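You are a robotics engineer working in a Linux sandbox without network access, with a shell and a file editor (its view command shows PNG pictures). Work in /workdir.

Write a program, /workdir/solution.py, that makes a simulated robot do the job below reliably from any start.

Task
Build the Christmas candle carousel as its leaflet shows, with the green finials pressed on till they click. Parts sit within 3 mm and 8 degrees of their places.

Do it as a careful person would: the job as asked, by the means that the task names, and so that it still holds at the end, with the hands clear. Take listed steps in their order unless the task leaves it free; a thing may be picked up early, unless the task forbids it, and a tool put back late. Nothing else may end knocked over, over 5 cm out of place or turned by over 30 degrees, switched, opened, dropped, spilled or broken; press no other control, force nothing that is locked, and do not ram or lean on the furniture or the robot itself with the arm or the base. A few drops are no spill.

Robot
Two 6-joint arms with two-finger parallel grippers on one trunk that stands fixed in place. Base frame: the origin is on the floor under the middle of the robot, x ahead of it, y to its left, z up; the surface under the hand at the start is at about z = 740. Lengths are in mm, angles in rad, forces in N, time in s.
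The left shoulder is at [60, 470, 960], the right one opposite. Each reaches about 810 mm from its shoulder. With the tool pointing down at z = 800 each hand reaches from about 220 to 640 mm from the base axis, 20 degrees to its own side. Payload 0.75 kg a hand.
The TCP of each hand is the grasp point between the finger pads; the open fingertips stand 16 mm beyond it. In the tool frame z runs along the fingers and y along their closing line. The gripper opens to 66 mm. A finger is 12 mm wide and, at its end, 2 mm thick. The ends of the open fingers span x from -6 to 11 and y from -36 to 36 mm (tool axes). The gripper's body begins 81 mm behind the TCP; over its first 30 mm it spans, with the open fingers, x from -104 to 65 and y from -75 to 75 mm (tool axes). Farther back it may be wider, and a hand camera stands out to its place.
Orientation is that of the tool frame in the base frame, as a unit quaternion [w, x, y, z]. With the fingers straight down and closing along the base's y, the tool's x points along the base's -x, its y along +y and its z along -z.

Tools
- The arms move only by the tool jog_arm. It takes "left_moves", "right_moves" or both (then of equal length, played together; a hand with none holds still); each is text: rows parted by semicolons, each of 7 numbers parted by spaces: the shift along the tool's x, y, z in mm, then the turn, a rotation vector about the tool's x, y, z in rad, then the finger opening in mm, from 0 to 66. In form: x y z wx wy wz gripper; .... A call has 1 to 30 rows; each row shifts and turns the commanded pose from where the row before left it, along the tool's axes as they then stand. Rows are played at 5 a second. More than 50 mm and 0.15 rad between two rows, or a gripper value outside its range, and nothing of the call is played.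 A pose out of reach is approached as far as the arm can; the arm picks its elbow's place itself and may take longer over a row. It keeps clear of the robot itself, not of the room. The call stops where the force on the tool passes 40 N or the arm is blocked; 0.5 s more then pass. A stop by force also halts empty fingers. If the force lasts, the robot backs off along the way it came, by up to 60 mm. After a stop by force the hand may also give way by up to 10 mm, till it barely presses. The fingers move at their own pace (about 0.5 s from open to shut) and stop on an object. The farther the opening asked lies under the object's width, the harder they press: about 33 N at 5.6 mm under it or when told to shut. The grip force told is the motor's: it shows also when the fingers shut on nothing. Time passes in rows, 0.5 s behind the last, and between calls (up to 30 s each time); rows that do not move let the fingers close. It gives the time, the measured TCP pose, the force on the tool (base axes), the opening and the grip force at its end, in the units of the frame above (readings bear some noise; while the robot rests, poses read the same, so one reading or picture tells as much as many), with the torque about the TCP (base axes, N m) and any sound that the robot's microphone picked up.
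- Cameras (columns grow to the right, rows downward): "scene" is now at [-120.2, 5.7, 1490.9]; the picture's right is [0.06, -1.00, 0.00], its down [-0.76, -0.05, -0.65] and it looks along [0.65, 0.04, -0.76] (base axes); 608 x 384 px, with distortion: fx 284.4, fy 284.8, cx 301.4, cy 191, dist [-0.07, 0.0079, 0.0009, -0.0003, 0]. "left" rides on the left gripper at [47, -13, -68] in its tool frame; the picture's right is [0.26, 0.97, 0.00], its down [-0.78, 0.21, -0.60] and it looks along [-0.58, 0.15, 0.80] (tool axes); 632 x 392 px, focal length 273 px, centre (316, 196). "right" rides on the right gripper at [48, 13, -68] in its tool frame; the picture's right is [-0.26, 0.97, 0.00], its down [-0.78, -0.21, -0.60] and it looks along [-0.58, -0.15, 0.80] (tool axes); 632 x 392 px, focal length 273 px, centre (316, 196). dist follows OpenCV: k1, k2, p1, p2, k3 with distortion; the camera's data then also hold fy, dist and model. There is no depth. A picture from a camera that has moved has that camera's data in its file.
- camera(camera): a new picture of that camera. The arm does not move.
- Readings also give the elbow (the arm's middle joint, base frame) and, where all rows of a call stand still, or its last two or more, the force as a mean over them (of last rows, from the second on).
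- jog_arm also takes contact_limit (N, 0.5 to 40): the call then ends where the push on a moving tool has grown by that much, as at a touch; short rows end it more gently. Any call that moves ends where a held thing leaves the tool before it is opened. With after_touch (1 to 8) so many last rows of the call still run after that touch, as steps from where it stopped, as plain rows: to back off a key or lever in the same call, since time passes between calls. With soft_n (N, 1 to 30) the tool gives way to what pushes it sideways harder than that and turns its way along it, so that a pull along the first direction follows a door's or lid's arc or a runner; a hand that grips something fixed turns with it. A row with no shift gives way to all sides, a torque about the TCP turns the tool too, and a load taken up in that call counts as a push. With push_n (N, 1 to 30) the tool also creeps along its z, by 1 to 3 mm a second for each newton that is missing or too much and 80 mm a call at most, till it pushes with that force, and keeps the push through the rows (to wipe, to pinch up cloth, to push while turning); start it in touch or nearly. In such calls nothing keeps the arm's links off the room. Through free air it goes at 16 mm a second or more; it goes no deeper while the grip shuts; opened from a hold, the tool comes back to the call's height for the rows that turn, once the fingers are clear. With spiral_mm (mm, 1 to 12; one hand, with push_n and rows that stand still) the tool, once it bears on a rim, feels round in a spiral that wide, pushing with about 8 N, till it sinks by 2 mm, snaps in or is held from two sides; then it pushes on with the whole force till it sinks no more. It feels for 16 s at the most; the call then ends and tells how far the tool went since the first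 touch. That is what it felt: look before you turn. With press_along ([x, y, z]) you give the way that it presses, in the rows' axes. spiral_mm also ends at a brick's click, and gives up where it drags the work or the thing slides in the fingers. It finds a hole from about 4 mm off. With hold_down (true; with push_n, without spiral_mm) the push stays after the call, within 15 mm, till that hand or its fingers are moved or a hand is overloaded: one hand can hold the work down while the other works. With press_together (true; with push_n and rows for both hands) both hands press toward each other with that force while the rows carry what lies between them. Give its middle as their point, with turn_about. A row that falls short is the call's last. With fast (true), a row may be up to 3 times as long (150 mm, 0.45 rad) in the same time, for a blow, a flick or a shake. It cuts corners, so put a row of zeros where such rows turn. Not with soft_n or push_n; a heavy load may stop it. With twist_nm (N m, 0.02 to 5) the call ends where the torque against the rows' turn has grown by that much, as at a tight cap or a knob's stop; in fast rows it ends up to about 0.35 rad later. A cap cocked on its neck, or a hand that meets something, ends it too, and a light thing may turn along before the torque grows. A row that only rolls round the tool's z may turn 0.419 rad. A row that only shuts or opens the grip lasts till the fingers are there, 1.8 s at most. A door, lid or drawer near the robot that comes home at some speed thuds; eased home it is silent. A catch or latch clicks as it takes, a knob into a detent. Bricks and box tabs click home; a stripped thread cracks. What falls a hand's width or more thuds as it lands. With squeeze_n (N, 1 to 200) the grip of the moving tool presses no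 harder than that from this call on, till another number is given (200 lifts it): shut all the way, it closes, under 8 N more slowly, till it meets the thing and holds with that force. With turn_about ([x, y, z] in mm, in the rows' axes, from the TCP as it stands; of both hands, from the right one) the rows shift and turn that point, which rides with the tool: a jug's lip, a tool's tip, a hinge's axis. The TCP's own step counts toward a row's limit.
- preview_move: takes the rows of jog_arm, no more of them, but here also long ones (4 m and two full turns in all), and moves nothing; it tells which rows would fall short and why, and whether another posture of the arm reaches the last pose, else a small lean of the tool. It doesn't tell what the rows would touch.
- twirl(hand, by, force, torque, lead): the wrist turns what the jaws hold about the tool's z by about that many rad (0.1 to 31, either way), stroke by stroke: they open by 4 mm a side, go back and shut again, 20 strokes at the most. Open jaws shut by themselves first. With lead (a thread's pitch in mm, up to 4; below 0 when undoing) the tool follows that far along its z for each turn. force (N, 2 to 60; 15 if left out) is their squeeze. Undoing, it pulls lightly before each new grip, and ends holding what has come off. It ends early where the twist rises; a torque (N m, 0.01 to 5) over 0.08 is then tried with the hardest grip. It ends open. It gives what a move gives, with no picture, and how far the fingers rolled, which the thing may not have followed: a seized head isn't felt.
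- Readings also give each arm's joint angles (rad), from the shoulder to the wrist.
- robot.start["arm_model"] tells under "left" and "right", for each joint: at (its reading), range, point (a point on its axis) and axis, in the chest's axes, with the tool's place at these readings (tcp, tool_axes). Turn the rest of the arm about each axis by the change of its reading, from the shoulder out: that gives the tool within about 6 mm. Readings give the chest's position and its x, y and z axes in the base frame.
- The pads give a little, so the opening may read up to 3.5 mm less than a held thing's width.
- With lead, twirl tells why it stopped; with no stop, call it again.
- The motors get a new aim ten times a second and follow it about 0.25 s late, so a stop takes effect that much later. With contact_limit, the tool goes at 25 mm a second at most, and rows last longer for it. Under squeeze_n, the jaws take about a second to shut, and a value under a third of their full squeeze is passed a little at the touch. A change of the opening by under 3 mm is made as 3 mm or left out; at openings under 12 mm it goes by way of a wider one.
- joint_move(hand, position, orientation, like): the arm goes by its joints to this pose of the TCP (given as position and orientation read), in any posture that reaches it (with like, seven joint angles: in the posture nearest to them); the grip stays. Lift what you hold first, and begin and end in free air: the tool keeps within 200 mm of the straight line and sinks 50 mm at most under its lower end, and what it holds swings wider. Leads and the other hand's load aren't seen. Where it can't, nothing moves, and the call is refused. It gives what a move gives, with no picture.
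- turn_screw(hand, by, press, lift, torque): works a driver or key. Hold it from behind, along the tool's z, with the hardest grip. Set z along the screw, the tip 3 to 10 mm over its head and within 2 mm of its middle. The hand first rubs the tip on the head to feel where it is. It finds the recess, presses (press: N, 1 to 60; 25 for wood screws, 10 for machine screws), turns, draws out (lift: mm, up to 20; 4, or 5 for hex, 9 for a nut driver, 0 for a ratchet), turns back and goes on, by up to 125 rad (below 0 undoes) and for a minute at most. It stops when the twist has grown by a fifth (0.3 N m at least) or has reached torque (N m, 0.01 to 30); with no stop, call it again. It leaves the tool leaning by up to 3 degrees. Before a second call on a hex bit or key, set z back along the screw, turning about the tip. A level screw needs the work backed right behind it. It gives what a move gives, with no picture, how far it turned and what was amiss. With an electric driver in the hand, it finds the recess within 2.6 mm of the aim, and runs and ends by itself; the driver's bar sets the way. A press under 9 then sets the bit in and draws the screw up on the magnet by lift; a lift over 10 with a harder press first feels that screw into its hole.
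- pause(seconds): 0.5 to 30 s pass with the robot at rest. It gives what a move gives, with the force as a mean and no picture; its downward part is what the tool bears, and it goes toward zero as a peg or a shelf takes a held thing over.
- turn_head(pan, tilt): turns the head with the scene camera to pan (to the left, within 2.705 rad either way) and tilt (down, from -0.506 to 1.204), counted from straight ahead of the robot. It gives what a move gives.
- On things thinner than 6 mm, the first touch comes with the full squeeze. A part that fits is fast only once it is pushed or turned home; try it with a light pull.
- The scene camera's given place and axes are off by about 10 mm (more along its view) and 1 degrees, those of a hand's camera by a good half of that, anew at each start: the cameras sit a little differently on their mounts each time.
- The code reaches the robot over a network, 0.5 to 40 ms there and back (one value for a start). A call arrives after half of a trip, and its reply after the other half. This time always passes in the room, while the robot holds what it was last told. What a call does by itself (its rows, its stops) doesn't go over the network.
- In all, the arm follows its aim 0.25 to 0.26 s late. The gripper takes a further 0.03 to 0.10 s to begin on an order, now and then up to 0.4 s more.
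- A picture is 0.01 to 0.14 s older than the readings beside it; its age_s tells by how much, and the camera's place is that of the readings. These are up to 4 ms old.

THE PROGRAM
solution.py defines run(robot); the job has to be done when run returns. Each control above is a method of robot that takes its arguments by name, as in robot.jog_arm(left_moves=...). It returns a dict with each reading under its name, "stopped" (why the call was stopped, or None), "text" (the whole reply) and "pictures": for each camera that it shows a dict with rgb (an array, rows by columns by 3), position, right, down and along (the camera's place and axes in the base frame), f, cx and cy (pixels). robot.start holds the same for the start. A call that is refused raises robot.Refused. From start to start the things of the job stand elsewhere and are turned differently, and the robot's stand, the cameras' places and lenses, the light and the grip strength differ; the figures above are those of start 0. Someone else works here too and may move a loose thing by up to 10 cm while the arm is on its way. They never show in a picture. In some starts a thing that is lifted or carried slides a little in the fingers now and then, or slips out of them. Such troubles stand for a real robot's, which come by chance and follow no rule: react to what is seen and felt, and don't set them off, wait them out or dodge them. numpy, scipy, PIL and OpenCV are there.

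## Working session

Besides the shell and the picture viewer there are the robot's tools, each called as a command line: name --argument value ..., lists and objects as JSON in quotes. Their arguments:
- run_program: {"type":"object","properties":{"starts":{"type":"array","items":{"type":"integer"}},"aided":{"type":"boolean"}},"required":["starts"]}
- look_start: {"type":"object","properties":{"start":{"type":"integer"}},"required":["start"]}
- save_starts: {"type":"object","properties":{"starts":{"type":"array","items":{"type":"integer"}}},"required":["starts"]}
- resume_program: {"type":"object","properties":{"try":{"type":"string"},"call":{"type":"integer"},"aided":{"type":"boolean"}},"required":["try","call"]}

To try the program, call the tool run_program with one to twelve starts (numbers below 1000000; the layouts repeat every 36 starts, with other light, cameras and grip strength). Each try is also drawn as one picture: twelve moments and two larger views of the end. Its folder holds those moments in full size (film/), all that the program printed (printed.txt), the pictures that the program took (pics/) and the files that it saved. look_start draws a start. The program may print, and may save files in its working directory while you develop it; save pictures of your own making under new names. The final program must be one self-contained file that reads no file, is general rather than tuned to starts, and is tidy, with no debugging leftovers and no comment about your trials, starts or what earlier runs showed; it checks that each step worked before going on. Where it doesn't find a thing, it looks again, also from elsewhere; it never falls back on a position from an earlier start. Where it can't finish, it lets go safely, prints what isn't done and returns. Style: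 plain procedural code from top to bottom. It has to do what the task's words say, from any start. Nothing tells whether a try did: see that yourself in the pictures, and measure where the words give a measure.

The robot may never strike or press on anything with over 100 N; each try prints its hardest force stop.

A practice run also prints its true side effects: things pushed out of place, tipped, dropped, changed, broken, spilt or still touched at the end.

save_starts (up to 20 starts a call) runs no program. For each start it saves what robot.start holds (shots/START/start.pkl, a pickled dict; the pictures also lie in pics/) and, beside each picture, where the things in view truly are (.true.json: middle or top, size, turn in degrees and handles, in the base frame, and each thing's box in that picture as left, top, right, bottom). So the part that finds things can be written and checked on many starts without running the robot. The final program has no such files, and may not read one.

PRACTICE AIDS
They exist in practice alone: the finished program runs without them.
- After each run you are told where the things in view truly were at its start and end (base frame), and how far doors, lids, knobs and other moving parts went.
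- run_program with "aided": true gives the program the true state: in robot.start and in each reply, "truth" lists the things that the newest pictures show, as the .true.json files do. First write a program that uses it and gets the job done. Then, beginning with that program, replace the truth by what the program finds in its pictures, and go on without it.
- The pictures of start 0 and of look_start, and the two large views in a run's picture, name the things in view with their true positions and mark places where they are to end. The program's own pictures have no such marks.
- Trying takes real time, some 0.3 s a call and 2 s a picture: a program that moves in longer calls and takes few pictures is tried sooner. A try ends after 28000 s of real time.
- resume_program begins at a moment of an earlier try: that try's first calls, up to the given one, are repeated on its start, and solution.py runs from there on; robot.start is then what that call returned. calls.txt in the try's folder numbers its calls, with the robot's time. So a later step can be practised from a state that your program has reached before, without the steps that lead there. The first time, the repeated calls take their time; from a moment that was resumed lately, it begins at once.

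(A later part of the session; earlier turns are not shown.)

run_program --starts '[193,195,184,202,199,170,171,172,173,174,175,176]'

```text
start 193: the program ran to its end; ended at 1483 s after 1104 calls; force stops 0; side effects: none; picture: runs/029_start193/film.png
truly, at the start (base frame, mm): turned pillar middle [611.0, 279.0, 811.0], turned -89.0 degrees; carousel candle middle [557.0, 279.0, 782.0], turned -89.0 degrees; turned pillar middle [611.0, 225.0, 811.0], turned -89.0 degrees; carousel candle middle [557.0, 225.0, 782.0], turned -89.0 degrees; turned pillar middle [612.0, 171.0, 811.0], turned -89.0 degrees; carousel candle middle [558.0, 171.0, 782.0], turned -89.0 degrees; turned pillar middle [613.0, 117.0, 811.0], turned -89.0 degrees; carousel candle middle [559.0, 117.0, 782.0], turned -89.0 degrees; carol singer middle [497.0, 192.0, 783.0], turned -13.0 degrees; carol singer middle [453.0, 98.0, 783.0], turned -92.0 degrees; carol singer middle [489.0, 149.0, 783.0], turned 171.0 degrees; carousel platform middle [592.0, -242.0, 831.0], turned -82.0 degrees; red top cross middle [427.0, -286.0, 769.0], turned -82.0 degrees; wooden rotor middle [536.0, -450.0, 776.0], turned -167.0 degrees; green finial middle [486.0, 380.0, 748.0], turned 126.0 degrees; green finial middle [489.0, 224.0, 766.0], turned -97.0 degrees
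truly, at the end (base frame, mm): turned pillar middle [476.0, 26.0, 826.0], turned -122.0 degrees; carousel candle middle [420.0, -5.0, 796.0], turned -106.0 degrees; turned pillar middle [431.0, -68.0, 826.0], turned -160.0 degrees; carousel candle middle [539.0, 38.0, 796.0], turned -174.0 degrees; turned pillar middle [569.0, -18.0, 826.0], turned -176.0 degrees; carousel candle middle [463.0, -123.0, 796.0], turned -48.0 degrees; turned pillar middle [526.0, -112.0, 826.0], turned -127.0 degrees; carousel candle middle [581.0, -80.0, 796.0], turned -1.0 degrees; carol singer middle [483.0, -17.0, 805.0], turned 5.0 degrees; carol singer middle [532.0, -40.0, 805.0], turned -21.0 degrees; carol singer middle [487.0, -70.0, 805.0], turned 139.0 degrees; carousel platform middle [501.0, -43.0, 846.0], turned -25.0 degrees; red top cross middle [500.0, -43.0, 884.0], turned -25.0 degrees; wooden rotor middle [501.0, -43.0, 933.0], turned -101.0 degrees; green finial middle [431.0, -68.0, 894.0], turned 154.0 degrees; green finial middle [569.0, -18.0, 894.0], turned 85.0 degrees
[c1104 v298] END calls 1104 robot s 1482.50 real 2941.19 cpu 328.30

start 195: the program ran to its end; ended at 1482 s after 1100 calls; force stops 1, the hardest at 40 N; side effects: none; picture: runs/029_start195/film.png
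truly, at the start (base frame, mm): turned pillar middle [563.0, 270.0, 811.0], turned -92.0 degrees; carousel candle middle [509.0, 272.0, 782.0], turned -92.0 degrees; turned pillar middle [562.0, 216.0, 811.0], turned -92.0 degrees; carousel candle middle [508.0, 218.0, 782.0], turned -92.0 degrees; turned pillar middle [560.0, 162.0, 811.0], turned -92.0 degrees; carousel candle middle [506.0, 164.0, 782.0], turned -92.0 degrees; turned pillar middle [559.0, 108.0, 811.0], turned -92.0 degrees; carousel candle middle [505.0, 110.0, 782.0], turned -92.0 degrees; carol singer middle [429.0, 158.0, 783.0], turned -134.0 degrees; carol singer middle [617.0, 224.0, 749.0], turned 90.0 degrees; carol singer middle [487.0, 310.0, 765.0], turned 131.0 degrees; carousel platform middle [595.0, -250.0, 831.0], turned -79.0 degrees; red top cross middle [397.0, -303.0, 769.0], turned -95.0 degrees; wooden rotor middle [640.0, -434.0, 777.0], turned -90.0 degrees; green finial middle [334.0, 323.0, 748.0], turned 159.0 degrees; green finial middle [374.0, 101.0, 766.0], turned 160.0 degrees
truly, at the end (base frame, mm): turned pillar middle [475.0, 28.0, 826.0], turned -119.0 degrees; carousel candle middle [420.0, -3.0, 796.0], turned -79.0 degrees; turned pillar middle [526.0, -110.0, 826.0], turned -157.0 degrees; turned pillar middle [432.0, -66.0, 826.0], turned -101.0 degrees; carousel candle middle [464.0, -121.0, 796.0], turned -51.0 degrees; turned pillar middle [570.0, -15.0, 826.0], turned 180.0 degrees; carousel candle middle [581.0, -78.0, 796.0], turned 48.0 degrees; carol singer middle [531.0, -35.0, 805.0], turned -95.0 degrees; carol singer middle [481.0, -18.0, 805.0], turned -73.0 degrees; carol singer middle [491.0, -70.0, 805.0], turned 69.0 degrees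; carousel platform middle [501.0, -41.0, 846.0], turned -19.0 degrees; red top cross middle [501.0, -41.0, 884.0], turned -25.0 degrees; wooden rotor middle [501.0, -41.0, 933.0], turned -49.0 degrees; green finial middle [432.0, -66.0, 894.0], turned -159.0 degrees; green finial middle [570.0, -15.0, 894.0], turned 174.0 degrees; green finial middle [475.0, 28.0, 894.0], turned 141.0 degrees
[c1100 v304] END calls 1100 robot s 1481.70 real 2862.70 cpu 326.36

start 184: the program ran to its end; ended at 1453 s after 1093 calls; force stops 0; side effects: none; picture: runs/029_start184/film.png
truly, at the start (base frame, mm): turned pillar middle [586.0, 286.0, 811.0], turned -90.0 degrees; carousel candle middle [532.0, 286.0, 782.0], turned -90.0 degrees; turned pillar middle [586.0, 232.0, 811.0], turned -90.0 degrees; carousel candle middle [532.0, 232.0, 782.0], turned -90.0 degrees; turned pillar middle [586.0, 178.0, 811.0], turned -90.0 degrees; carousel candle middle [532.0, 178.0, 782.0], turned -90.0 degrees; turned pillar middle [586.0, 124.0, 811.0], turned -90.0 degrees; carousel candle middle [532.0, 124.0, 782.0], turned -90.0 degrees; carol singer middle [505.0, 349.0, 749.0], turned 1.0 degrees; carol singer middle [488.0, 266.0, 783.0], turned 13.0 degrees; carol singer middle [458.0, 117.0, 783.0], turned 76.0 degrees; carousel platform middle [572.0, -256.0, 831.0], turned -88.0 degrees; red top cross middle [378.0, -316.0, 769.0], turned 29.0 degrees; wooden rotor middle [581.0, -455.0, 776.0], turned -175.0 degrees; green finial middle [461.0, 372.0, 748.0], turned -180.0 degrees; green finial middle [436.0, 251.0, 766.0], turned -101.0 degrees
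truly, at the end (base frame, mm): turned pillar middle [474.0, 28.0, 826.0], turned -118.0 degrees; carousel candle middle [419.0, -4.0, 796.0], turned -85.0 degrees; turned pillar middle [431.0, -67.0, 826.0], turned -157.0 degrees; carousel candle middle [538.0, 39.0, 796.0], turned -99.0 degrees; turned pillar middle [569.0, -16.0, 826.0], turned 172.0 degrees; carousel candle middle [463.0, -122.0, 796.0], turned -47.0 degrees; turned pillar middle [526.0, -110.0, 826.0], turned -127.0 degrees; carousel candle middle [582.0, -78.0, 796.0], turned -112.0 degrees; carol singer middle [481.0, -18.0, 805.0], turned -168.0 degrees; carol singer middle [488.0, -71.0, 805.0], turned 57.0 degrees; carol singer middle [530.0, -38.0, 805.0], turned 155.0 degrees; carousel platform middle [500.0, -42.0, 846.0], turned -22.0 degrees; red top cross middle [500.0, -42.0, 884.0], turned -25.0 degrees; wooden rotor middle [500.0, -42.0, 933.0], turned -97.0 degrees; green finial middle [431.0, -67.0, 894.0], turned 163.0 degrees; green finial middle [569.0, -16.0, 894.0], turned 96.0 degrees
[c1093 v292] END calls 1093 robot s 1453.40 real 2865.24 cpu 325.92

start 202: the program ran to its end; ended at 1579 s after 1140 calls; force stops 0; side effects: none; picture: runs/029_start202/film.png
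truly, at the start (base frame, mm): turned pillar middle [501.0, 382.0, 811.0], turned -90.0 degrees; carousel candle middle [447.0, 382.0, 782.0], turned -90.0 degrees; turned pillar middle [501.0, 328.0, 811.0], turned -90.0 degrees; carousel candle middle [447.0, 328.0, 782.0], turned -90.0 degrees; turned pillar middle [501.0, 274.0, 811.0], turned -90.0 degrees; carousel candle middle [447.0, 274.0, 782.0], turned -90.0 degrees; turned pillar middle [501.0, 220.0, 811.0], turned -90.0 degrees; carousel candle middle [447.0, 220.0, 782.0], turned -90.0 degrees; carol singer middle [401.0, 376.0, 783.0], turned -122.0 degrees; carol singer middle [403.0, 202.0, 783.0], turned 33.0 degrees; carol singer middle [466.0, 441.0, 749.0], turned 172.0 degrees; carousel platform middle [504.0, -134.0, 831.0], turned -85.0 degrees; red top cross middle [306.0, -157.0, 769.0], turned -2.0 degrees; wooden rotor middle [490.0, -339.0, 776.0], turned 88.0 degrees; green finial middle [271.0, 414.0, 748.0], turned 126.0 degrees; green finial middle [320.0, 316.0, 766.0], turned 171.0 degrees
truly, at the end (base frame, mm): turned pillar middle [470.0, 32.0, 826.0], turned -61.0 degrees; carousel candle middle [360.0, 134.0, 796.0], turned -101.0 degrees; turned pillar middle [330.0, 78.0, 826.0], turned -115.0 degrees; carousel candle middle [320.0, 15.0, 796.0], turned -11.0 degrees; turned pillar middle [423.0, 124.0, 826.0], turned -153.0 degrees; turned pillar middle [377.0, -15.0, 826.0], turned -111.0 degrees; carousel candle middle [440.0, -24.0, 796.0], turned 23.0 degrees; carol singer middle [384.0, 29.0, 805.0], turned -19.0 degrees; carol singer middle [431.0, 54.0, 805.0], turned -145.0 degrees; carol singer middle [385.0, 83.0, 805.0], turned 57.0 degrees; carousel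 platform middle [400.0, 55.0, 846.0], turned -32.0 degrees; red top cross middle [400.0, 55.0, 884.0], turned -63.0 degrees; wooden rotor middle [400.0, 55.0, 933.0], turned -151.0 degrees; green finial middle [423.0, 124.0, 894.0], turned -121.0 degrees; green finial middle [377.0, -15.0, 894.0], turned -179.0 degrees; green finial middle [330.0, 78.0, 894.0], turned -123.0 degrees
[c1140 v295] END calls 1140 robot s 1579.30 real 2980.46 cpu 372.03

start 199: the program ran to its end; ended at 5628 s after 2601 calls; force stops 4, the hardest at 88 N; side effects: none; picture: runs/029_start199/film.png
truly, at the start (base frame, mm): turned pillar middle [567.0, 271.0, 811.0], turned -94.0 degrees; carousel candle middle [513.0, 274.0, 782.0], turned -94.0 degrees; turned pillar middle [564.0, 217.0, 811.0], turned -94.0 degrees; carousel candle middle [510.0, 220.0, 782.0], turned -94.0 degrees; turned pillar middle [560.0, 163.0, 811.0], turned -94.0 degrees; carousel candle middle [507.0, 166.0, 782.0], turned -94.0 degrees; turned pillar middle [557.0, 109.0, 811.0], turned -94.0 degrees; carousel candle middle [503.0, 113.0, 782.0], turned -94.0 degrees; carol singer middle [426.0, 177.0, 783.0], turned 82.0 degrees; carol singer middle [594.0, 106.0, 765.0], turned 151.0 degrees; carol singer middle [404.0, 215.0, 783.0], turned 155.0 degrees; carousel platform middle [555.0, -239.0, 831.0], turned -86.0 degrees; red top cross middle [374.0, -333.0, 769.0], turned -21.0 degrees; wooden rotor middle [557.0, -441.0, 776.0], turned 8.0 degrees; green finial middle [303.0, 353.0, 748.0], turned 154.0 degrees; green finial middle [434.0, 101.0, 766.0], turned 81.0 degrees
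truly, at the end (base frame, mm): turned pillar middle [473.0, 26.0, 826.0], turned -119.0 degrees; carousel candle middle [530.0, -3.0, 796.0], turned 117.0 degrees; turned pillar middle [428.0, -114.0, 826.0], turned -160.0 degrees; carousel candle middle [491.0, -123.0, 796.0], turned -43.0 degrees; turned pillar middle [520.0, -66.0, 826.0], turned 166.0 degrees; carousel candle middle [371.0, -84.0, 796.0], turned -90.0 degrees; turned pillar middle [380.0, -21.0, 826.0], turned 49.0 degrees; carousel candle middle [410.0, 35.0, 796.0], turned -121.0 degrees; carol singer middle [481.0, -45.0, 805.0], turned -80.0 degrees; carol singer middle [436.0, -18.0, 805.0], turned 47.0 degrees; carol singer middle [435.0, -71.0, 805.0], turned 67.0 degrees; carousel platform middle [451.0, -45.0, 846.0], turned -31.0 degrees; red top cross middle [451.0, -44.0, 884.0], turned -63.0 degrees; wooden rotor middle [451.0, -45.0, 933.0], turned 74.0 degrees; green finial middle [428.0, -114.0, 894.0], turned 174.0 degrees; green finial middle [520.0, -66.0, 894.0], turned 129.0 degrees
[c2601 v620] END calls 2601 robot s 5628.40 real 8955.24 cpu 3164.52

start 170: the program ran to its end; ended at 1407 s after 1087 calls; force stops 0; side effects: none; picture: runs/029_start170/film.png
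truly, at the start (base frame, mm): turned pillar middle [486.0, 336.0, 811.0], turned -90.0 degrees; carousel candle middle [432.0, 336.0, 782.0], turned -90.0 degrees; turned pillar middle [486.0, 282.0, 811.0], turned -90.0 degrees; carousel candle middle [432.0, 282.0, 782.0], turned -90.0 degrees; turned pillar middle [486.0, 228.0, 811.0], turned -90.0 degrees; carousel candle middle [432.0, 228.0, 782.0], turned -90.0 degrees; turned pillar middle [486.0, 174.0, 811.0], turned -90.0 degrees; carousel candle middle [432.0, 174.0, 782.0], turned -90.0 degrees; carol singer middle [360.0, 116.0, 749.0], turned 165.0 degrees; carol singer middle [391.0, 328.0, 783.0], turned 55.0 degrees; carol singer middle [363.0, 178.0, 783.0], turned 145.0 degrees; carousel platform middle [494.0, -210.0, 831.0], turned -91.0 degrees; red top cross middle [324.0, -227.0, 769.0], turned -91.0 degrees; wooden rotor middle [458.0, -347.0, 776.0], turned -91.0 degrees; green finial middle [265.0, 353.0, 748.0], turned 126.0 degrees; green finial middle [460.0, 132.0, 748.0], turned -127.0 degrees
truly, at the end (base frame, mm): turned pillar middle [340.0, 5.0, 826.0], turned -136.0 degrees; carousel candle middle [371.0, 61.0, 796.0], turned -93.0 degrees; turned pillar middle [434.0, 50.0, 826.0], turned -153.0 degrees; carousel candle middle [330.0, -59.0, 796.0], turned -3.0 degrees; turned pillar middle [387.0, -89.0, 826.0], turned -122.0 degrees; carousel candle middle [490.0, 20.0, 796.0], turned -31.0 degrees; turned pillar middle [480.0, -43.0, 826.0], turned 104.0 degrees; carousel candle middle [449.0, -99.0, 796.0], turned -2.0 degrees; carol singer middle [397.0, 9.0, 805.0], turned -149.0 degrees; carol singer middle [393.0, -44.0, 805.0], turned -4.0 degrees; carol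 singer middle [441.0, -21.0, 805.0], turned -43.0 degrees; carousel platform middle [411.0, -19.0, 846.0], turned -35.0 degrees; red top cross middle [410.0, -19.0, 884.0], turned -154.0 degrees; wooden rotor middle [411.0, -19.0, 933.0], turned -20.0 degrees; green finial middle [340.0, 5.0, 894.0], turned 120.0 degrees; green finial middle [480.0, -43.0, 894.0], turned 104.0 degrees
[c1087 v286] END calls 1087 robot s 1406.60 real 2722.70 cpu 280.92

start 171: the program ran to its end; ended at 1521 s after 1129 calls; force stops 0; side effects: none; picture: runs/029_start171/film.png
truly, at the start (base frame, mm): turned pillar middle [486.0, 336.0, 811.0], turned -90.0 degrees; carousel candle middle [432.0, 336.0, 782.0], turned -90.0 degrees; turned pillar middle [486.0, 282.0, 811.0], turned -90.0 degrees; carousel candle middle [432.0, 282.0, 782.0], turned -90.0 degrees; turned pillar middle [486.0, 228.0, 811.0], turned -90.0 degrees; carousel candle middle [432.0, 228.0, 782.0], turned -90.0 degrees; turned pillar middle [486.0, 174.0, 811.0], turned -90.0 degrees; carousel candle middle [432.0, 174.0, 782.0], turned -90.0 degrees; carol singer middle [467.0, 401.0, 749.0], turned -175.0 degrees; carol singer middle [322.0, 213.0, 783.0], turned 65.0 degrees; carol singer middle [402.0, 404.0, 749.0], turned 176.0 degrees; carousel platform middle [489.0, -208.0, 831.0], turned -90.0 degrees; red top cross middle [295.0, -240.0, 769.0], turned 95.0 degrees; wooden rotor middle [455.0, -346.0, 776.0], turned -90.0 degrees; green finial middle [273.0, 373.0, 748.0], turned 53.0 degrees; green finial middle [324.0, 282.0, 770.0], turned -90.0 degrees
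truly, at the end (base frame, mm): turned pillar middle [468.0, -13.0, 826.0], turned -49.0 degrees; carousel candle middle [358.0, 89.0, 796.0], turned -169.0 degrees; turned pillar middle [328.0, 32.0, 826.0], turned -152.0 degrees; carousel candle middle [319.0, -30.0, 796.0], turned -63.0 degrees; turned pillar middle [421.0, 80.0, 827.0], turned -152.0 degrees; carousel candle middle [477.0, 50.0, 796.0], turned 138.0 degrees; turned pillar middle [375.0, -61.0, 827.0], turned -119.0 degrees; carousel candle middle [438.0, -69.0, 796.0], turned 57.0 degrees; carol singer middle [384.0, 37.0, 805.0], turned 73.0 degrees; carol singer middle [429.0, 8.0, 805.0], turned -137.0 degrees; carol singer middle [382.0, -17.0, 805.0], turned 144.0 degrees; carousel platform middle [398.0, 10.0, 846.0], turned -32.0 degrees; red top cross middle [398.0, 10.0, 884.0], turned 27.0 degrees; wooden rotor middle [398.0, 10.0, 933.0], turned -17.0 degrees; green finial middle [328.0, 32.0, 894.0], turned 101.0 degrees; green finial middle [468.0, -13.0, 894.0], turned -23.0 degrees
[c1129 v326] END calls 1129 robot s 1520.70 real 2946.01 cpu 325.32

start 172: the program ran to its end; ended at 1538 s after 1159 calls; force stops 0; side effects: none; picture: runs/029_start172/film.png
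truly, at the start (base frame, mm): turned pillar middle [486.0, 336.0, 811.0], turned -90.0 degrees; carousel candle middle [432.0, 336.0, 782.0], turned -90.0 degrees; turned pillar middle [486.0, 282.0, 811.0], turned -90.0 degrees; carousel candle middle [432.0, 282.0, 782.0], turned -90.0 degrees; turned pillar middle [486.0, 228.0, 811.0], turned -90.0 degrees; carousel candle middle [432.0, 228.0, 782.0], turned -90.0 degrees; turned pillar middle [486.0, 174.0, 811.0], turned -90.0 degrees; carousel candle middle [432.0, 174.0, 782.0], turned -90.0 degrees; carol singer middle [378.0, 309.0, 783.0], turned -90.0 degrees; carol singer middle [378.0, 255.0, 783.0], turned -90.0 degrees; carol singer middle [377.0, 219.0, 783.0], turned 93.0 degrees; carousel platform middle [494.0, -199.0, 831.0], turned -85.0 degrees; red top cross middle [287.0, -237.0, 769.0], turned -47.0 degrees; wooden rotor middle [509.0, -370.0, 777.0], turned -137.0 degrees; green finial middle [352.0, 429.0, 748.0], turned 90.0 degrees; green finial middle [400.0, 151.0, 766.0], turned -177.0 degrees
truly, at the end (base frame, mm): turned pillar middle [328.0, 26.0, 826.0], turned -162.0 degrees; carousel candle middle [356.0, 82.0, 796.0], turned -161.0 degrees; turned pillar middle [420.0, 74.0, 826.0], turned -152.0 degrees; carousel candle middle [319.0, -37.0, 796.0], turned -88.0 degrees; turned pillar middle [376.0, -66.0, 826.0], turned -110.0 degrees; carousel candle middle [476.0, 46.0, 796.0], turned 96.0 degrees; turned pillar middle [468.0, -17.0, 826.0], turned 157.0 degrees; carousel candle middle [439.0, -74.0, 796.0], turned 2.0 degrees; carol singer middle [382.0, 30.0, 805.0], turned 140.0 degrees; carol singer middle [383.0, -22.0, 805.0], turned -132.0 degrees;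 carol singer middle [429.0, 4.0, 805.0], turned -98.0 degrees; carousel platform middle [398.0, 4.0, 846.0], turned -29.0 degrees; red top cross middle [398.0, 4.0, 884.0], turned 28.0 degrees; wooden rotor middle [398.0, 4.0, 933.0], turned -105.0 degrees; green finial middle [328.0, 26.0, 894.0], turned 113.0 degrees; green finial middle [468.0, -17.0, 894.0], turned 93.0 degrees
[c1159 v315] END calls 1159 robot s 1538.30 real 2915.87 cpu 329.17

start 173: the program ran to its end; ended at 1269 s after 964 calls; force stops 0; side effects: none; picture: runs/029_start173/film.png
truly, at the start (base frame, mm): turned pillar middle [586.0, 336.0, 811.0], turned -90.0 degrees; carousel candle middle [532.0, 336.0, 782.0], turned -90.0 degrees; turned pillar middle [586.0, 282.0, 811.0], turned -90.0 degrees; carousel candle middle [532.0, 282.0, 782.0], turned -90.0 degrees; turned pillar middle [586.0, 228.0, 811.0], turned -90.0 degrees; carousel candle middle [532.0, 228.0, 782.0], turned -90.0 degrees; turned pillar middle [586.0, 174.0, 811.0], turned -90.0 degrees; carousel candle middle [532.0, 174.0, 782.0], turned -90.0 degrees; carol singer middle [479.0, 160.0, 783.0], turned -35.0 degrees; carol singer middle [474.0, 265.0, 783.0], turned 81.0 degrees; carol singer middle [623.0, 358.0, 765.0], turned -37.0 degrees; carousel platform middle [603.0, -212.0, 831.0], turned -88.0 degrees; red top cross middle [434.0, -237.0, 769.0], turned -88.0 degrees; wooden rotor middle [573.0, -351.0, 776.0], turned -88.0 degrees; green finial middle [363.0, 351.0, 748.0], turned 146.0 degrees; green finial middle [370.0, 288.0, 748.0], turned -156.0 degrees
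truly, at the end (base frame, mm): turned pillar middle [430.0, 35.0, 826.0], turned -124.0 degrees; carousel candle middle [460.0, 91.0, 796.0], turned -95.0 degrees; turned pillar middle [523.0, 80.0, 826.0], turned -148.0 degrees; carousel candle middle [419.0, -28.0, 796.0], turned -101.0 degrees; turned pillar middle [475.0, -59.0, 826.0], turned -127.0 degrees; carousel candle middle [579.0, 50.0, 796.0], turned 141.0 degrees; turned pillar middle [568.0, -13.0, 826.0], turned 166.0 degrees; carousel candle middle [538.0, -69.0, 796.0], turned -20.0 degrees; carol singer middle [497.0, -21.0, 805.0], turned -55.0 degrees; carol singer middle [527.0, 25.0, 805.0], turned -68.0 degrees; carol singer middle [473.0, 27.0, 805.0], turned 23.0 degrees; carousel platform middle [499.0, 10.0, 846.0], turned -123.0 degrees; red top cross middle [499.0, 10.0, 884.0], turned -154.0 degrees; wooden rotor middle [499.0, 11.0, 933.0], turned -18.0 degrees; green finial middle [523.0, 80.0, 894.0], turned 88.0 degrees; green finial middle [430.0, 35.0, 894.0], turned -121.0 degrees
[c964 v272] END calls 964 robot s 1269.30 real 2512.54 cpu 257.26

start 174: the program ran to its end; ended at 1363 s after 1028 calls; force stops 0; side effects: none; picture: runs/029_start174/film.png
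truly, at the start (base frame, mm): turned pillar middle [536.0, 286.0, 811.0], turned -90.0 degrees; carousel candle middle [482.0, 286.0, 782.0], turned -90.0 degrees; turned pillar middle [536.0, 232.0, 811.0], turned -90.0 degrees; carousel candle middle [482.0, 232.0, 782.0], turned -90.0 degrees; turned pillar middle [536.0, 178.0, 811.0], turned -90.0 degrees; carousel candle middle [482.0, 178.0, 782.0], turned -90.0 degrees; turned pillar middle [536.0, 124.0, 811.0], turned -90.0 degrees; carousel candle middle [482.0, 124.0, 782.0], turned -90.0 degrees; carol singer middle [450.0, 213.0, 783.0], turned -144.0 degrees; carol singer middle [385.0, 145.0, 783.0], turned 66.0 degrees; carol singer middle [361.0, 103.0, 783.0], turned -14.0 degrees; carousel platform middle [530.0, -260.0, 831.0], turned -90.0 degrees; red top cross middle [360.0, -281.0, 769.0], turned -90.0 degrees; wooden rotor middle [496.0, -398.0, 776.0], turned -90.0 degrees; green finial middle [307.0, 316.0, 748.0], turned 160.0 degrees; green finial middle [560.0, 78.0, 748.0], turned -110.0 degrees
truly, at the end (base frame, mm): turned pillar middle [381.0, -20.0, 826.0], turned -126.0 degrees; carousel candle middle [413.0, 35.0, 796.0], turned -80.0 degrees; turned pillar middle [475.0, 24.0, 826.0], turned -156.0 degrees; carousel candle middle [370.0, -82.0, 796.0], turned -163.0 degrees; turned pillar middle [425.0, -114.0, 826.0], turned -174.0 degrees; carousel candle middle [531.0, -7.0, 796.0], turned 135.0 degrees; turned pillar middle [519.0, -70.0, 826.0], turned 171.0 degrees; carousel candle middle [487.0, -125.0, 796.0], turned -20.0 degrees; carol singer middle [436.0, -18.0, 805.0], turned 91.0 degrees; carol singer middle [433.0, -71.0, 805.0], turned 84.0 degrees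; carol singer middle [481.0, -47.0, 805.0], turned 11.0 degrees; carousel platform middle [450.0, -45.0, 846.0], turned -34.0 degrees; red top cross middle [450.0, -45.0, 884.0], turned -155.0 degrees; wooden rotor middle [450.0, -45.0, 933.0], turned -18.0 degrees; green finial middle [381.0, -20.0, 894.0], turned 164.0 degrees; green finial middle [425.0, -114.0, 894.0], turned 94.0 degrees
[c1028 v287] END calls 1028 robot s 1363.30 real 2665.18 cpu 284.69

start 175: the program ran to its end; ended at 1498 s after 1115 calls; force stops 0; side effects: none; picture: runs/029_start175/film.png
truly, at the start (base frame, mm): turned pillar middle [536.0, 336.0, 811.0], turned -90.0 degrees; carousel candle middle [482.0, 336.0, 782.0], turned -90.0 degrees; turned pillar middle [536.0, 282.0, 811.0], turned -90.0 degrees; carousel candle middle [482.0, 282.0, 782.0], turned -90.0 degrees; turned pillar middle [536.0, 228.0, 811.0], turned -90.0 degrees; carousel candle middle [482.0, 228.0, 782.0], turned -90.0 degrees; turned pillar middle [536.0, 174.0, 811.0], turned -90.0 degrees; carousel candle middle [482.0, 174.0, 782.0], turned -90.0 degrees; carol singer middle [382.0, 229.0, 783.0], turned 58.0 degrees; carol singer middle [410.0, 308.0, 783.0], turned 20.0 degrees; carol singer middle [566.0, 114.0, 749.0], turned 0.0 degrees; carousel platform middle [541.0, -225.0, 831.0], turned -89.0 degrees; red top cross middle [371.0, -249.0, 769.0], turned -89.0 degrees; wooden rotor middle [413.0, -419.0, 776.0], turned 168.0 degrees; green finial middle [310.0, 334.0, 748.0], turned 132.0 degrees; green finial middle [338.0, 234.0, 748.0], turned -173.0 degrees
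truly, at the end (base frame, mm): turned pillar middle [379.0, 32.0, 826.0], turned -145.0 degrees; carousel candle middle [408.0, 88.0, 796.0], turned -121.0 degrees; turned pillar middle [472.0, 79.0, 826.0], turned -146.0 degrees; carousel candle middle [369.0, -31.0, 796.0], turned -93.0 degrees; turned pillar middle [425.0, -61.0, 826.0], turned -122.0 degrees; turned pillar middle [518.0, -14.0, 826.0], turned 127.0 degrees; carousel candle middle [489.0, -70.0, 796.0], turned -6.0 degrees; carol singer middle [479.0, 8.0, 805.0], turned -136.0 degrees; carol singer middle [432.0, -16.0, 805.0], turned -44.0 degrees; carol singer middle [435.0, 37.0, 805.0], turned -166.0 degrees; carousel platform middle [449.0, 9.0, 846.0], turned -32.0 degrees; red top cross middle [449.0, 9.0, 884.0], turned -154.0 degrees; wooden rotor middle [449.0, 10.0, 933.0], turned 162.0 degrees; green finial middle [472.0, 79.0, 894.0], turned 42.0 degrees; green finial middle [379.0, 32.0, 894.0], turned -52.0 degrees; green finial middle [518.0, -14.0, 894.0], turned 120.0 degrees
[c1115 v305] END calls 1115 robot s 1498.40 real 2940.40 cpu 347.60

start 176: the program ran to its end; ended at 1575 s after 1143 calls; force stops 0; side effects: none; picture: runs/029_start176/film.png
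truly, at the start (base frame, mm): turned pillar middle [542.0, 325.0, 811.0], turned -90.0 degrees; carousel candle middle [488.0, 324.0, 782.0], turned -90.0 degrees; turned pillar middle [542.0, 271.0, 811.0], turned -90.0 degrees; carousel candle middle [488.0, 270.0, 782.0], turned -90.0 degrees; turned pillar middle [542.0, 217.0, 811.0], turned -90.0 degrees; carousel candle middle [488.0, 216.0, 782.0], turned -90.0 degrees; turned pillar middle [542.0, 163.0, 811.0], turned -90.0 degrees; carousel candle middle [488.0, 162.0, 782.0], turned -90.0 degrees; carol singer middle [446.0, 282.0, 783.0], turned 146.0 degrees; carol singer middle [438.0, 392.0, 749.0], turned -7.0 degrees; carol singer middle [406.0, 290.0, 783.0], turned -103.0 degrees; carousel platform middle [541.0, -193.0, 831.0], turned -87.0 degrees; red top cross middle [372.0, -221.0, 769.0], turned -87.0 degrees; wooden rotor middle [433.0, -401.0, 776.0], turned 44.0 degrees; green finial middle [299.0, 333.0, 748.0], turned 92.0 degrees; green finial middle [357.0, 249.0, 766.0], turned -167.0 degrees
truly, at the end (base frame, mm): turned pillar middle [380.0, 36.0, 826.0], turned -127.0 degrees; carousel candle middle [412.0, 91.0, 796.0], turned -142.0 degrees; turned pillar middle [475.0, 80.0, 826.0], turned -149.0 degrees; carousel candle middle [370.0, -27.0, 796.0], turned -88.0 degrees; turned pillar middle [425.0, -58.0, 826.0], turned -116.0 degrees; carousel candle middle [530.0, 49.0, 796.0], turned 139.0 degrees; turned pillar middle [519.0, -13.0, 826.0], turned 134.0 degrees; carousel candle middle [487.0, -69.0, 796.0], turned -73.0 degrees; carol singer middle [478.0, 22.0, 805.0], turned 2.0 degrees; carol singer middle [425.0, 30.0, 805.0], turned -159.0 degrees; carol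 singer middle [445.0, -20.0, 805.0], turned -154.0 degrees; carousel platform middle [449.0, 11.0, 846.0], turned -128.0 degrees; red top cross middle [450.0, 11.0, 884.0], turned 25.0 degrees; wooden rotor middle [449.0, 11.0, 933.0], turned 156.0 degrees; green finial middle [475.0, 80.0, 894.0], turned 46.0 degrees; green finial middle [425.0, -58.0, 894.0], turned -162.0 degrees
[c1143 v318] END calls 1143 robot s 1574.70 real 3067.56 cpu 377.40
```

```bash
cd /workdir; for r in runs/029_*; do n=${r##*start}; echo "== $n snaps $(grep -c 'HEARD.*snap' $r/log.txt) $(grep 'HEARD' $r/log.txt | grep -v snap | cut -c1-40 | tr '\n' ' ') $(ls $r | grep -c pkl)"; grep 'TROUBLE\|JOG\|STOPPED' $r/log.txt | cut -c1-170; done; cat tmp/mc_b.txt | grep -c .; grep FAIL tmp/mc_b.txt
```

```text
== 170 snaps 4  1
== 171 snaps 4  1
== 172 snaps 4  1
[c639 v169] TROUBLE the finial is not where it was
== 173 snaps 4  1
== 174 snaps 4  1
== 175 snaps 4  1
[c341 v87] TROUBLE the singer is not where it was
== 176 snaps 4  1
[c769 v208] JOG right stopped in row 4 (right hand): the held thing left the tool; the commanded pose is now the measured one time: 1030.9
[c776 v209] TROUBLE the candle is not where it was
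[c865 v228] TROUBLE the candle is not where it was
== 184 snaps 4  1
== 193 snaps 4  1
[c740 v192] TROUBLE the finial is not where it was
== 195 snaps 4  1
[c419 v108] JM STOPPED stopped (right hand): the force on the tool passed its limit at 40 N (the readings are from after the stop); the commanded pose is now the measured
[c419 v108] TROUBLE the right arm was stopped on its way
== 199 snaps 4  1
[c386 v95] TROUBLE the pillar is not where it was
[c519 v125] TROUBLE not to be found: pillar
[c648 v155] TROUBLE not to be found: pillar
[c756 v182] TROUBLE not to be found: pillar
[c967 v239] TROUBLE there is no way to set a pillar
[c1198 v296] TROUBLE the finial is not where it was
[c1339 v326] JOG left stopped in row 1 (left hand): the force on the tool passed its limit at 40 N (the readings are from after the stop); the commanded pose is now the m
[c1361 v327] TROUBLE the finial is not where it was
[c1396 v333] TROUBLE the fingers did not get round the finial
[c1431 v339] TROUBLE the fingers did not get round the finial
[c1466 v345] TROUBLE the fingers did not get round the finial
[c1501 v351] TROUBLE the fingers did not get round the finial
[c1537 v357] TROUBLE the fingers did not get round the finial
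[c1640 v376] TROUBLE the candle is not where it was
[c1668 v381] JM STOPPED stopped (right hand): the force on the tool passed its limit at 47 N (the readings are from after the stop); the commanded pose is now the measure
[c1845 v421] TROUBLE the candle is not where it was
[c1869 v426] TROUBLE the candle is not where it was
[c1923 v438] TROUBLE the candle is not where it was
[c1948 v443] TROUBLE the candle is not where it was
[c2098 v492] TROUBLE the candle is not where it was
[c2156 v510] TROUBLE there is no way to set a candle
[c2175 v514] TROUBLE there is no way to set a candle
[c2250 v530] JM STOPPED stopped (right hand): the force on the tool passed its limit at 40 N (the readings are from after the stop); the commanded pose is now the measure
[c2264 v533] JM STOPPED stopped (right hand): the force on the tool passed its limit at 88 N (the readings are from after the stop); the commanded pose is now the measure
[c2297 v540] TROUBLE the candle is not where it was
[c2320 v545] TROUBLE the candle is not where it was
[c2344 v550] TROUBLE the candle is not where it was
== 202 snaps 4  1
[c282 v70] TROUBLE the singer is not where it was
80
213 26_121 FAIL there is no way to set a finial [(array([ 122., -145.,   10.]), 98, -149)] stage-singer 219s
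237 26_121 FAIL endless stage-candle stage-candle stage-candle stage-candle stage-candle stage-candle stage-candle stage-candle stage-candle stage-candle stage-candle stage-candle stage-candle stage-candle stage-candle stage-candle stage-candle stage-candle stage-candle stage-candle stage-candle stage-candle stage-candle stage-candle stage-candle stage-candle stage-candle stage-candle stage-candle stage-candle stage-candle stage-candle stage-candle stage-candle stage-candle stage-candle stage-candle stage-candle stage-candle stage-candle stage-candle stage-candle stage-candle stage-candle stage-candle stage-candle stage-candle stage-candle 635s
```

```bash
cd /workdir && W=160 X='settle\|SAVE s\|spot\|in hand\|stock' ./lg 29_199 | awk -F'[c ]' '{n=$2+0; if (n<=165 || (n>=300 && n<=420)) print}' | grep -v 'measure' | head -70
```

```text
[c8 v1] mount left [2.45 4.13 0.23 2.01 -1.45 15.26] 0.65
[c51 v13] offsets left 12 1.30 [-0.01 -7.56 -1.98 -14.34 6.72 -29.78] [481.95 -42.78 740.]
[c55 v14] mount right [-4. 1.42 -12.21 -4.42 -1.5 -6.84] 0.62
[c97 v26] offsets right 12 2.15 [-7.49 5.04 4.52 23.35 1.13 42.15] [483.77 -40.34 740.]
[c141 v36] track rack [(0.75), (0.75)] [480.26 195.22 756.23] by [-6.8 4.1 -1.77]
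[c141 v36] track board [(0.8), (0.8)] [464.67 -325.24 757.15] by [7.29 -9.59 -0.84]
[c141 v36] track leaflet [(0.9)] [744.16 -38.78 866.6] by [-3.92 49.79 -0.45]
[c141 v36] cloth 86 (array([468., 384., 750.]), array([644., 528., 840.]))
[c150 v38] track finial [(0.44), (0.4)] [549.18 312.26 752.45] by [9.83 5.1 0.31]
[c150 v38] examine finial [549.14 312.21 752.56] 53.05 0.44 moved [9.49 5.48 0.11]
[c150 v38] SAVE found
[c150 v38] base off [34.29 -10.97 0. -0. 0. -0.46]
[c150 v38] hold cup left at [484. 49. 758.] lean 0 grasp 5 alpha 7 bent 1 open 36.40 cost 0.63
[c150 v38] hold cup left at [484. 49. 758.] lean 0 grasp 5 alpha 7 bent 1 open 36.40 cost 0.63
[c156 v39] approach cup 0.79 [-0.13 0.07 0.15 0. -0. 0.]
[c161 v40] approach cup 0.76 [-0.12 0.04 0.25 0. -0. 0.]
[c165 v40] drag miss [1.97 -2.17 -0.52 -0. 0. -0.] 20.60
[c308 v78] down [0.48 0.1 0.22] [2.4 -3.8 4.4]
[c312 v80] RESULT singer True 0.88 [-0.31 0.24 0.31 0. 0. -0.]
[c313 v80] plan singer total [inf] direct [inf] pick [inf] seat [0.44 0.47]
[c313 v80] rescue singer [592. 106. 752.] [4.8 inf 4.65 5.57 inf inf 4.66]
[c313 v80] hold lump left at [588. 106. 783.] lean 0 grasp 115 alpha 45 bent 1 open 53.00 cost 3.46
[c313 v80] hold lump left at [412. 204. 802.] lean 0 grasp 115 alpha 45 bent 1 open 60.00 cost 1.19
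[c314 v80] route room left 0.71 [9.8 3.82]
[c319 v81] approach singer 0.77 [-0.07 -0.91 0.48 -0.01 -0. 0.]
[c323 v82] approach singer 0.79 [-1.04 -1.21 1.07 -0.01 -0.01 0.]
[c327 v82] gripped 11.90 53.00 [32.16 -3.23 44.48]
[c328 v82] route room left 0.30 [0.5 9.8]
[c328 v82] get clear left [-69.93 -65.45 -68.01 -58.18]
[c329 v82] route room left 0.30 [0.5 9.8]
[c329 v82] get clear left [-48.57 -11.59 -48.87 49.67]
[c330 v82] route room left 0.94 [7.89 9.8]
[c344 v84] track singer [(0.82), (0.83)] [414.05 210.87 770.5] by [-1.66 5.13 -0.37]
[c344 v84] examine singer [414. 210.85 770.52] 0.38 0.82 moved [-1.76 4.85 -0.35]
[c344 v84] plan singer total [1.37] direct [1.37] pick [0.22] seat [0.44 0.47]
[c344 v84] hold singer left at [414. 211. 757.] lean 0 grasp 14 alpha 45 bent 1 open 33.80 cost 0.47
[c344 v84] hold singer left at [433. -17. 778.] lean 0 grasp 14 alpha 45 bent 1 open 33.80 cost 0.44
[c350 v85] approach singer 0.78 [0.06 0.03 0.32 0.01 -0.01 0.]
[c354 v86] approach singer 0.71 [0.03 0.19 0.38 0.02 -0.03 0.]
[c357 v86] gripped 16.80 17.80 [17.34 0.07 19.26]
[c360 v86] REFUSED left it found no way there; nothing moved [-0.67 0.44 1.52 -0.86 0.76 1.44]
[c374 v92] down [1.3 0.03 0.75] [-1.5 5. 6.1]
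[c378 v94] RESULT singer True 0.87 [0.21 0.97 0.2 0.01 -0.01 0.]
[c379 v94] plan pillar total [1.76 2.02 2.2 2.31] direct [1.76 2.02 2.2 2.31] pick [0.14 0.18 0.19 0.08] seat [0.73 0.13]
[c379 v94] hold pillar left at [556. 110. 745.] lean 0 grasp 15 alpha 53 bent 1 open 32.80 cost 0.53
[c379 v94] hold pillar left at [519. -67. 760.] lean 0 grasp 15 alpha 53 bent 1 open 32.80 cost 0.84
[c385 v95] approach pillar 0.00 [0.03 -0.01 -0.06 -0. -0. 0.]
[c386 v95] TROUBLE the pillar is not where it was
[c395 v97] track base [(0.92), (0.92)] [448.99 -44.4 756.73] by [0.02 -0.04 -0.17]
[c395 v97] inspect platform 0.91
[c395 v97] inspect singer 0.80
[c395 v97] inspect singer 0.84
[c395 v97] inspect singer 0.87
[c403 v99] track pillar [(0.05), (0.12)] [556.07 109.39 829.69] by [0. 0. 0.]
[c403 v99] examine pillar [556.07 109.39 829.69] 0.12 0 moved [0. 0. 0.]
[c413 v101] track pillar [(0.17), (0.23)] [572.57 395.51 747.51] by [0. 0. 0.]
[c413 v101] examine pillar [572.57 395.51 747.51] 89.70 0 moved [0. 0. 0.]
left_position: [473.1, 27.8, 914.1]
left_orientation: [0.332, 0.683, 0.417, -0.499]
left_contact_force: [-11.2, 4.8, 2.0]
left_wrist_torque: [0.03, -0.15, 0.22]
left_gripper_width: 4.5
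left_grip_force: 0.0
left_joint angles: [0.497, 0.979, 0.0, 0.956, 1.321, 1.414, -1.946]
left_elbow: [
```

```bash
cd /workdir && W=160 X='settle\|SAVE s\|spot\|in hand\|stock\|measure\|track\|inspect\|down\|press' ./lg 29_199 c420 | awk -F'[c ]' '{n=$2+0; if (n<=1700) print}' | head -5;  W=150 X='settle\|SAVE s\|spot\|in hand\|stock\|measure\|track\|inspect\|down\|press\|route\|explored\|REFUSED' ./lg 29_199 | awk -F'[c ]' '{n=$2+0; if (n>420 && n<=1010) print}' | head -70
```

```text
[c426 v104] examine pillar [508.72 -2.31 770.72] 87.41 0 moved [0. 0. 0.]
[c439 v107] examine pillar [515.33 -24.83 773.88] 84.07 0 moved [0. 0. 0.]
[c453 v110] examine pillar [531.46 184.59 766.68] 88.54 0 moved [0. 0. 0.]
[c469 v113] examine pillar [380.91 -63.88 770.75] 86.96 0 moved [0. 0. 0.]
[c482 v116] examine pillar [470.99 -130.42 764.] 92.12 0 moved [0. 0. 0.]
[c519 v125] TROUBLE not to be found: pillar
[c551 v133] examine pillar [509.22 316.4 754.07] 87.67 0 moved [0. 0. 0.]
[c566 v136] examine pillar [503.62 -9.4 766.19] 91.47 0 moved [0. 0. 0.]
[c577 v139] examine pillar [423.33 21.68 771.73] 85.76 0 moved [0. 0. 0.]
[c590 v142] examine pillar [480.95 -101.11 769.42] 88.06 0 moved [0. 0. 0.]
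[c604 v145] examine pillar [563.07 126.44 765.29] 90.53 0 moved [0. 0. 0.]
[c618 v148] examine pillar [505.45 82.99 765.36] 89.18 0 moved [0. 0. 0.]
[c631 v151] examine pillar [506.33 195.48 766.25] 91.65 0 moved [0. 0. 0.]
[c643 v154] examine pillar [680.51 486.3 748.89] 89.70 0 moved [0. 0. 0.]
[c648 v155] TROUBLE not to be found: pillar
[c673 v161] examine pillar [639.25 527.44 767.93] 89.16 0 moved [0. 0. 0.]
[c687 v164] examine pillar [583.44 358.91 766.76] 90.73 0 moved [0. 0. 0.]
[c699 v167] examine pillar [395.84 -22.4 830.42] 9.36 0 moved [0. 0. 0.]
[c710 v170] examine pillar [661.07 365.14 743.6] 93.75 0 moved [0. 0. 0.]
[c731 v175] examine pillar [545.85 194.87 768.45] 87.75 0 moved [0. 0. 0.]
[c756 v182] TROUBLE not to be found: pillar
[c787 v190] examine pillar [417.01 21.15 825.38] 8.60 0 moved [0. 0. 0.]
[c801 v193] examine pillar [548.88 182.18 770.16] 86.85 0 moved [0. 0. 0.]
[c814 v196] examine pillar [631.86 450.24 738.71] 96.49 0 moved [0. 0. 0.]
[c827 v199] examine pillar [481.34 297.02 741.2] 95.28 0.53 moved [0.1 -10.31 -5.52]
[c827 v199] plan pillar total [1.87 2.17 2.31 inf] direct [1.87 2.17 2.31 inf] pick [0.13 0.19 0.08 inf] seat [0.73 0.13]
[c827 v199] hold pillar left at [560. 163. 745.] lean 0 grasp 15 alpha 52 bent 1 open 32.80 cost 0.57
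[c827 v199] hold pillar left at [519. -67. 760.] lean 0 grasp 15 alpha 53 bent 1 open 32.80 cost 0.81
[c833 v200] approach pillar 0.89 [-1.84 3.29 0.2 -0.01 0.01 0.]
[c837 v201] approach pillar 0.90 [-2.09 3.13 0.55 -0.01 0.01 -0.]
[c841 v201] gripped 15.40 16.80 [73.24 -0.62 58.01]
[c866 v211] RESULT pillar True 0.90 [-0.13 -0.35 0.15 -0. -0. 0.]
[c867 v211] plan pillar total [1.58 2.08 inf] direct [1.58 2.08 inf] pick [0.13 0.08 inf] seat [0.4 0.08]
[c867 v211] hold pillar left at [563. 217. 745.] lean 0 grasp 14 alpha 45 bent 1 open 32.80 cost 0.46
[c867 v211] hold pillar left at [427. -115. 760.] lean 0 grasp 14 alpha 45 bent 1 open 32.80 cost 0.40
[c873 v212] approach pillar 0.89 [-2.07 2.68 0.14 -0.01 0.01 -0.]
[c876 v213] approach pillar 0.87 [-2.28 2.75 0.19 -0.01 0.01 0.]
[c880 v213] gripped 15.70 16.80 [64.7 -0.95 66.59]
[c899 v221] RESULT pillar True 0.90 [0.09 -0.01 0.01 -0. -0. 0.]
[c908 v223] examine finial [433.59 101.93 765.71] 96.88 0.86 moved [-0.67 2.76 1.14]
[c918 v225] examine finial [599.79 189.78 749.71] 0.24 0.79 moved [0.71 -0.37 0.49]
[c928 v227] examine finial [552.83 313.74 755.73] 51.14 0.44 moved [0.29 2.86 0.86]
[c928 v227] plan pillar total [0.71 inf] direct [0.71 inf] pick [0.08 inf] seat [0.08 0.44]
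[c928 v227] hold pillar left at [566. 271. 745.] lean 0 grasp 11 alpha 22 bent 1 open 32.80 cost 0.08
[c928 v227] hold pillar left at [471. 26. 760.] lean 0 grasp 11 alpha 23 bent 1 open 32.80 cost 0.08
[c934 v228] approach pillar 0.86 [-1.09 2.59 -0.62 -0.01 -0. 0.]
[c939 v229] approach pillar 0.80 [-1.54 2.91 -0.74 -0. 0.01 0.]
[c942 v229] gripped 15.70 16.80 [34.68 -0.54 86.24]
[c965 v239] RESULT pillar True 0.88 [0.57 0.1 0.12 -0. -0. -0.]
[c967 v239] plan pillar total [inf] direct [inf] pick [inf] seat [0.08 0.08]
[c967 v239] clearing []
[c967 v239] TROUBLE there is no way to set a pillar
[c984 v243] examine pillar [481.34 297.02 741.2] 95.28 0 moved [0. 0. 0.]
[c993 v245] examine pillar [490.16 50.91 773.73] 83.30 0 moved [0. 0. 0.]
[c1007 v248] examine pillar [625.03 491.68 757.44] 84.49 0 moved [0. 0. 0.]
```

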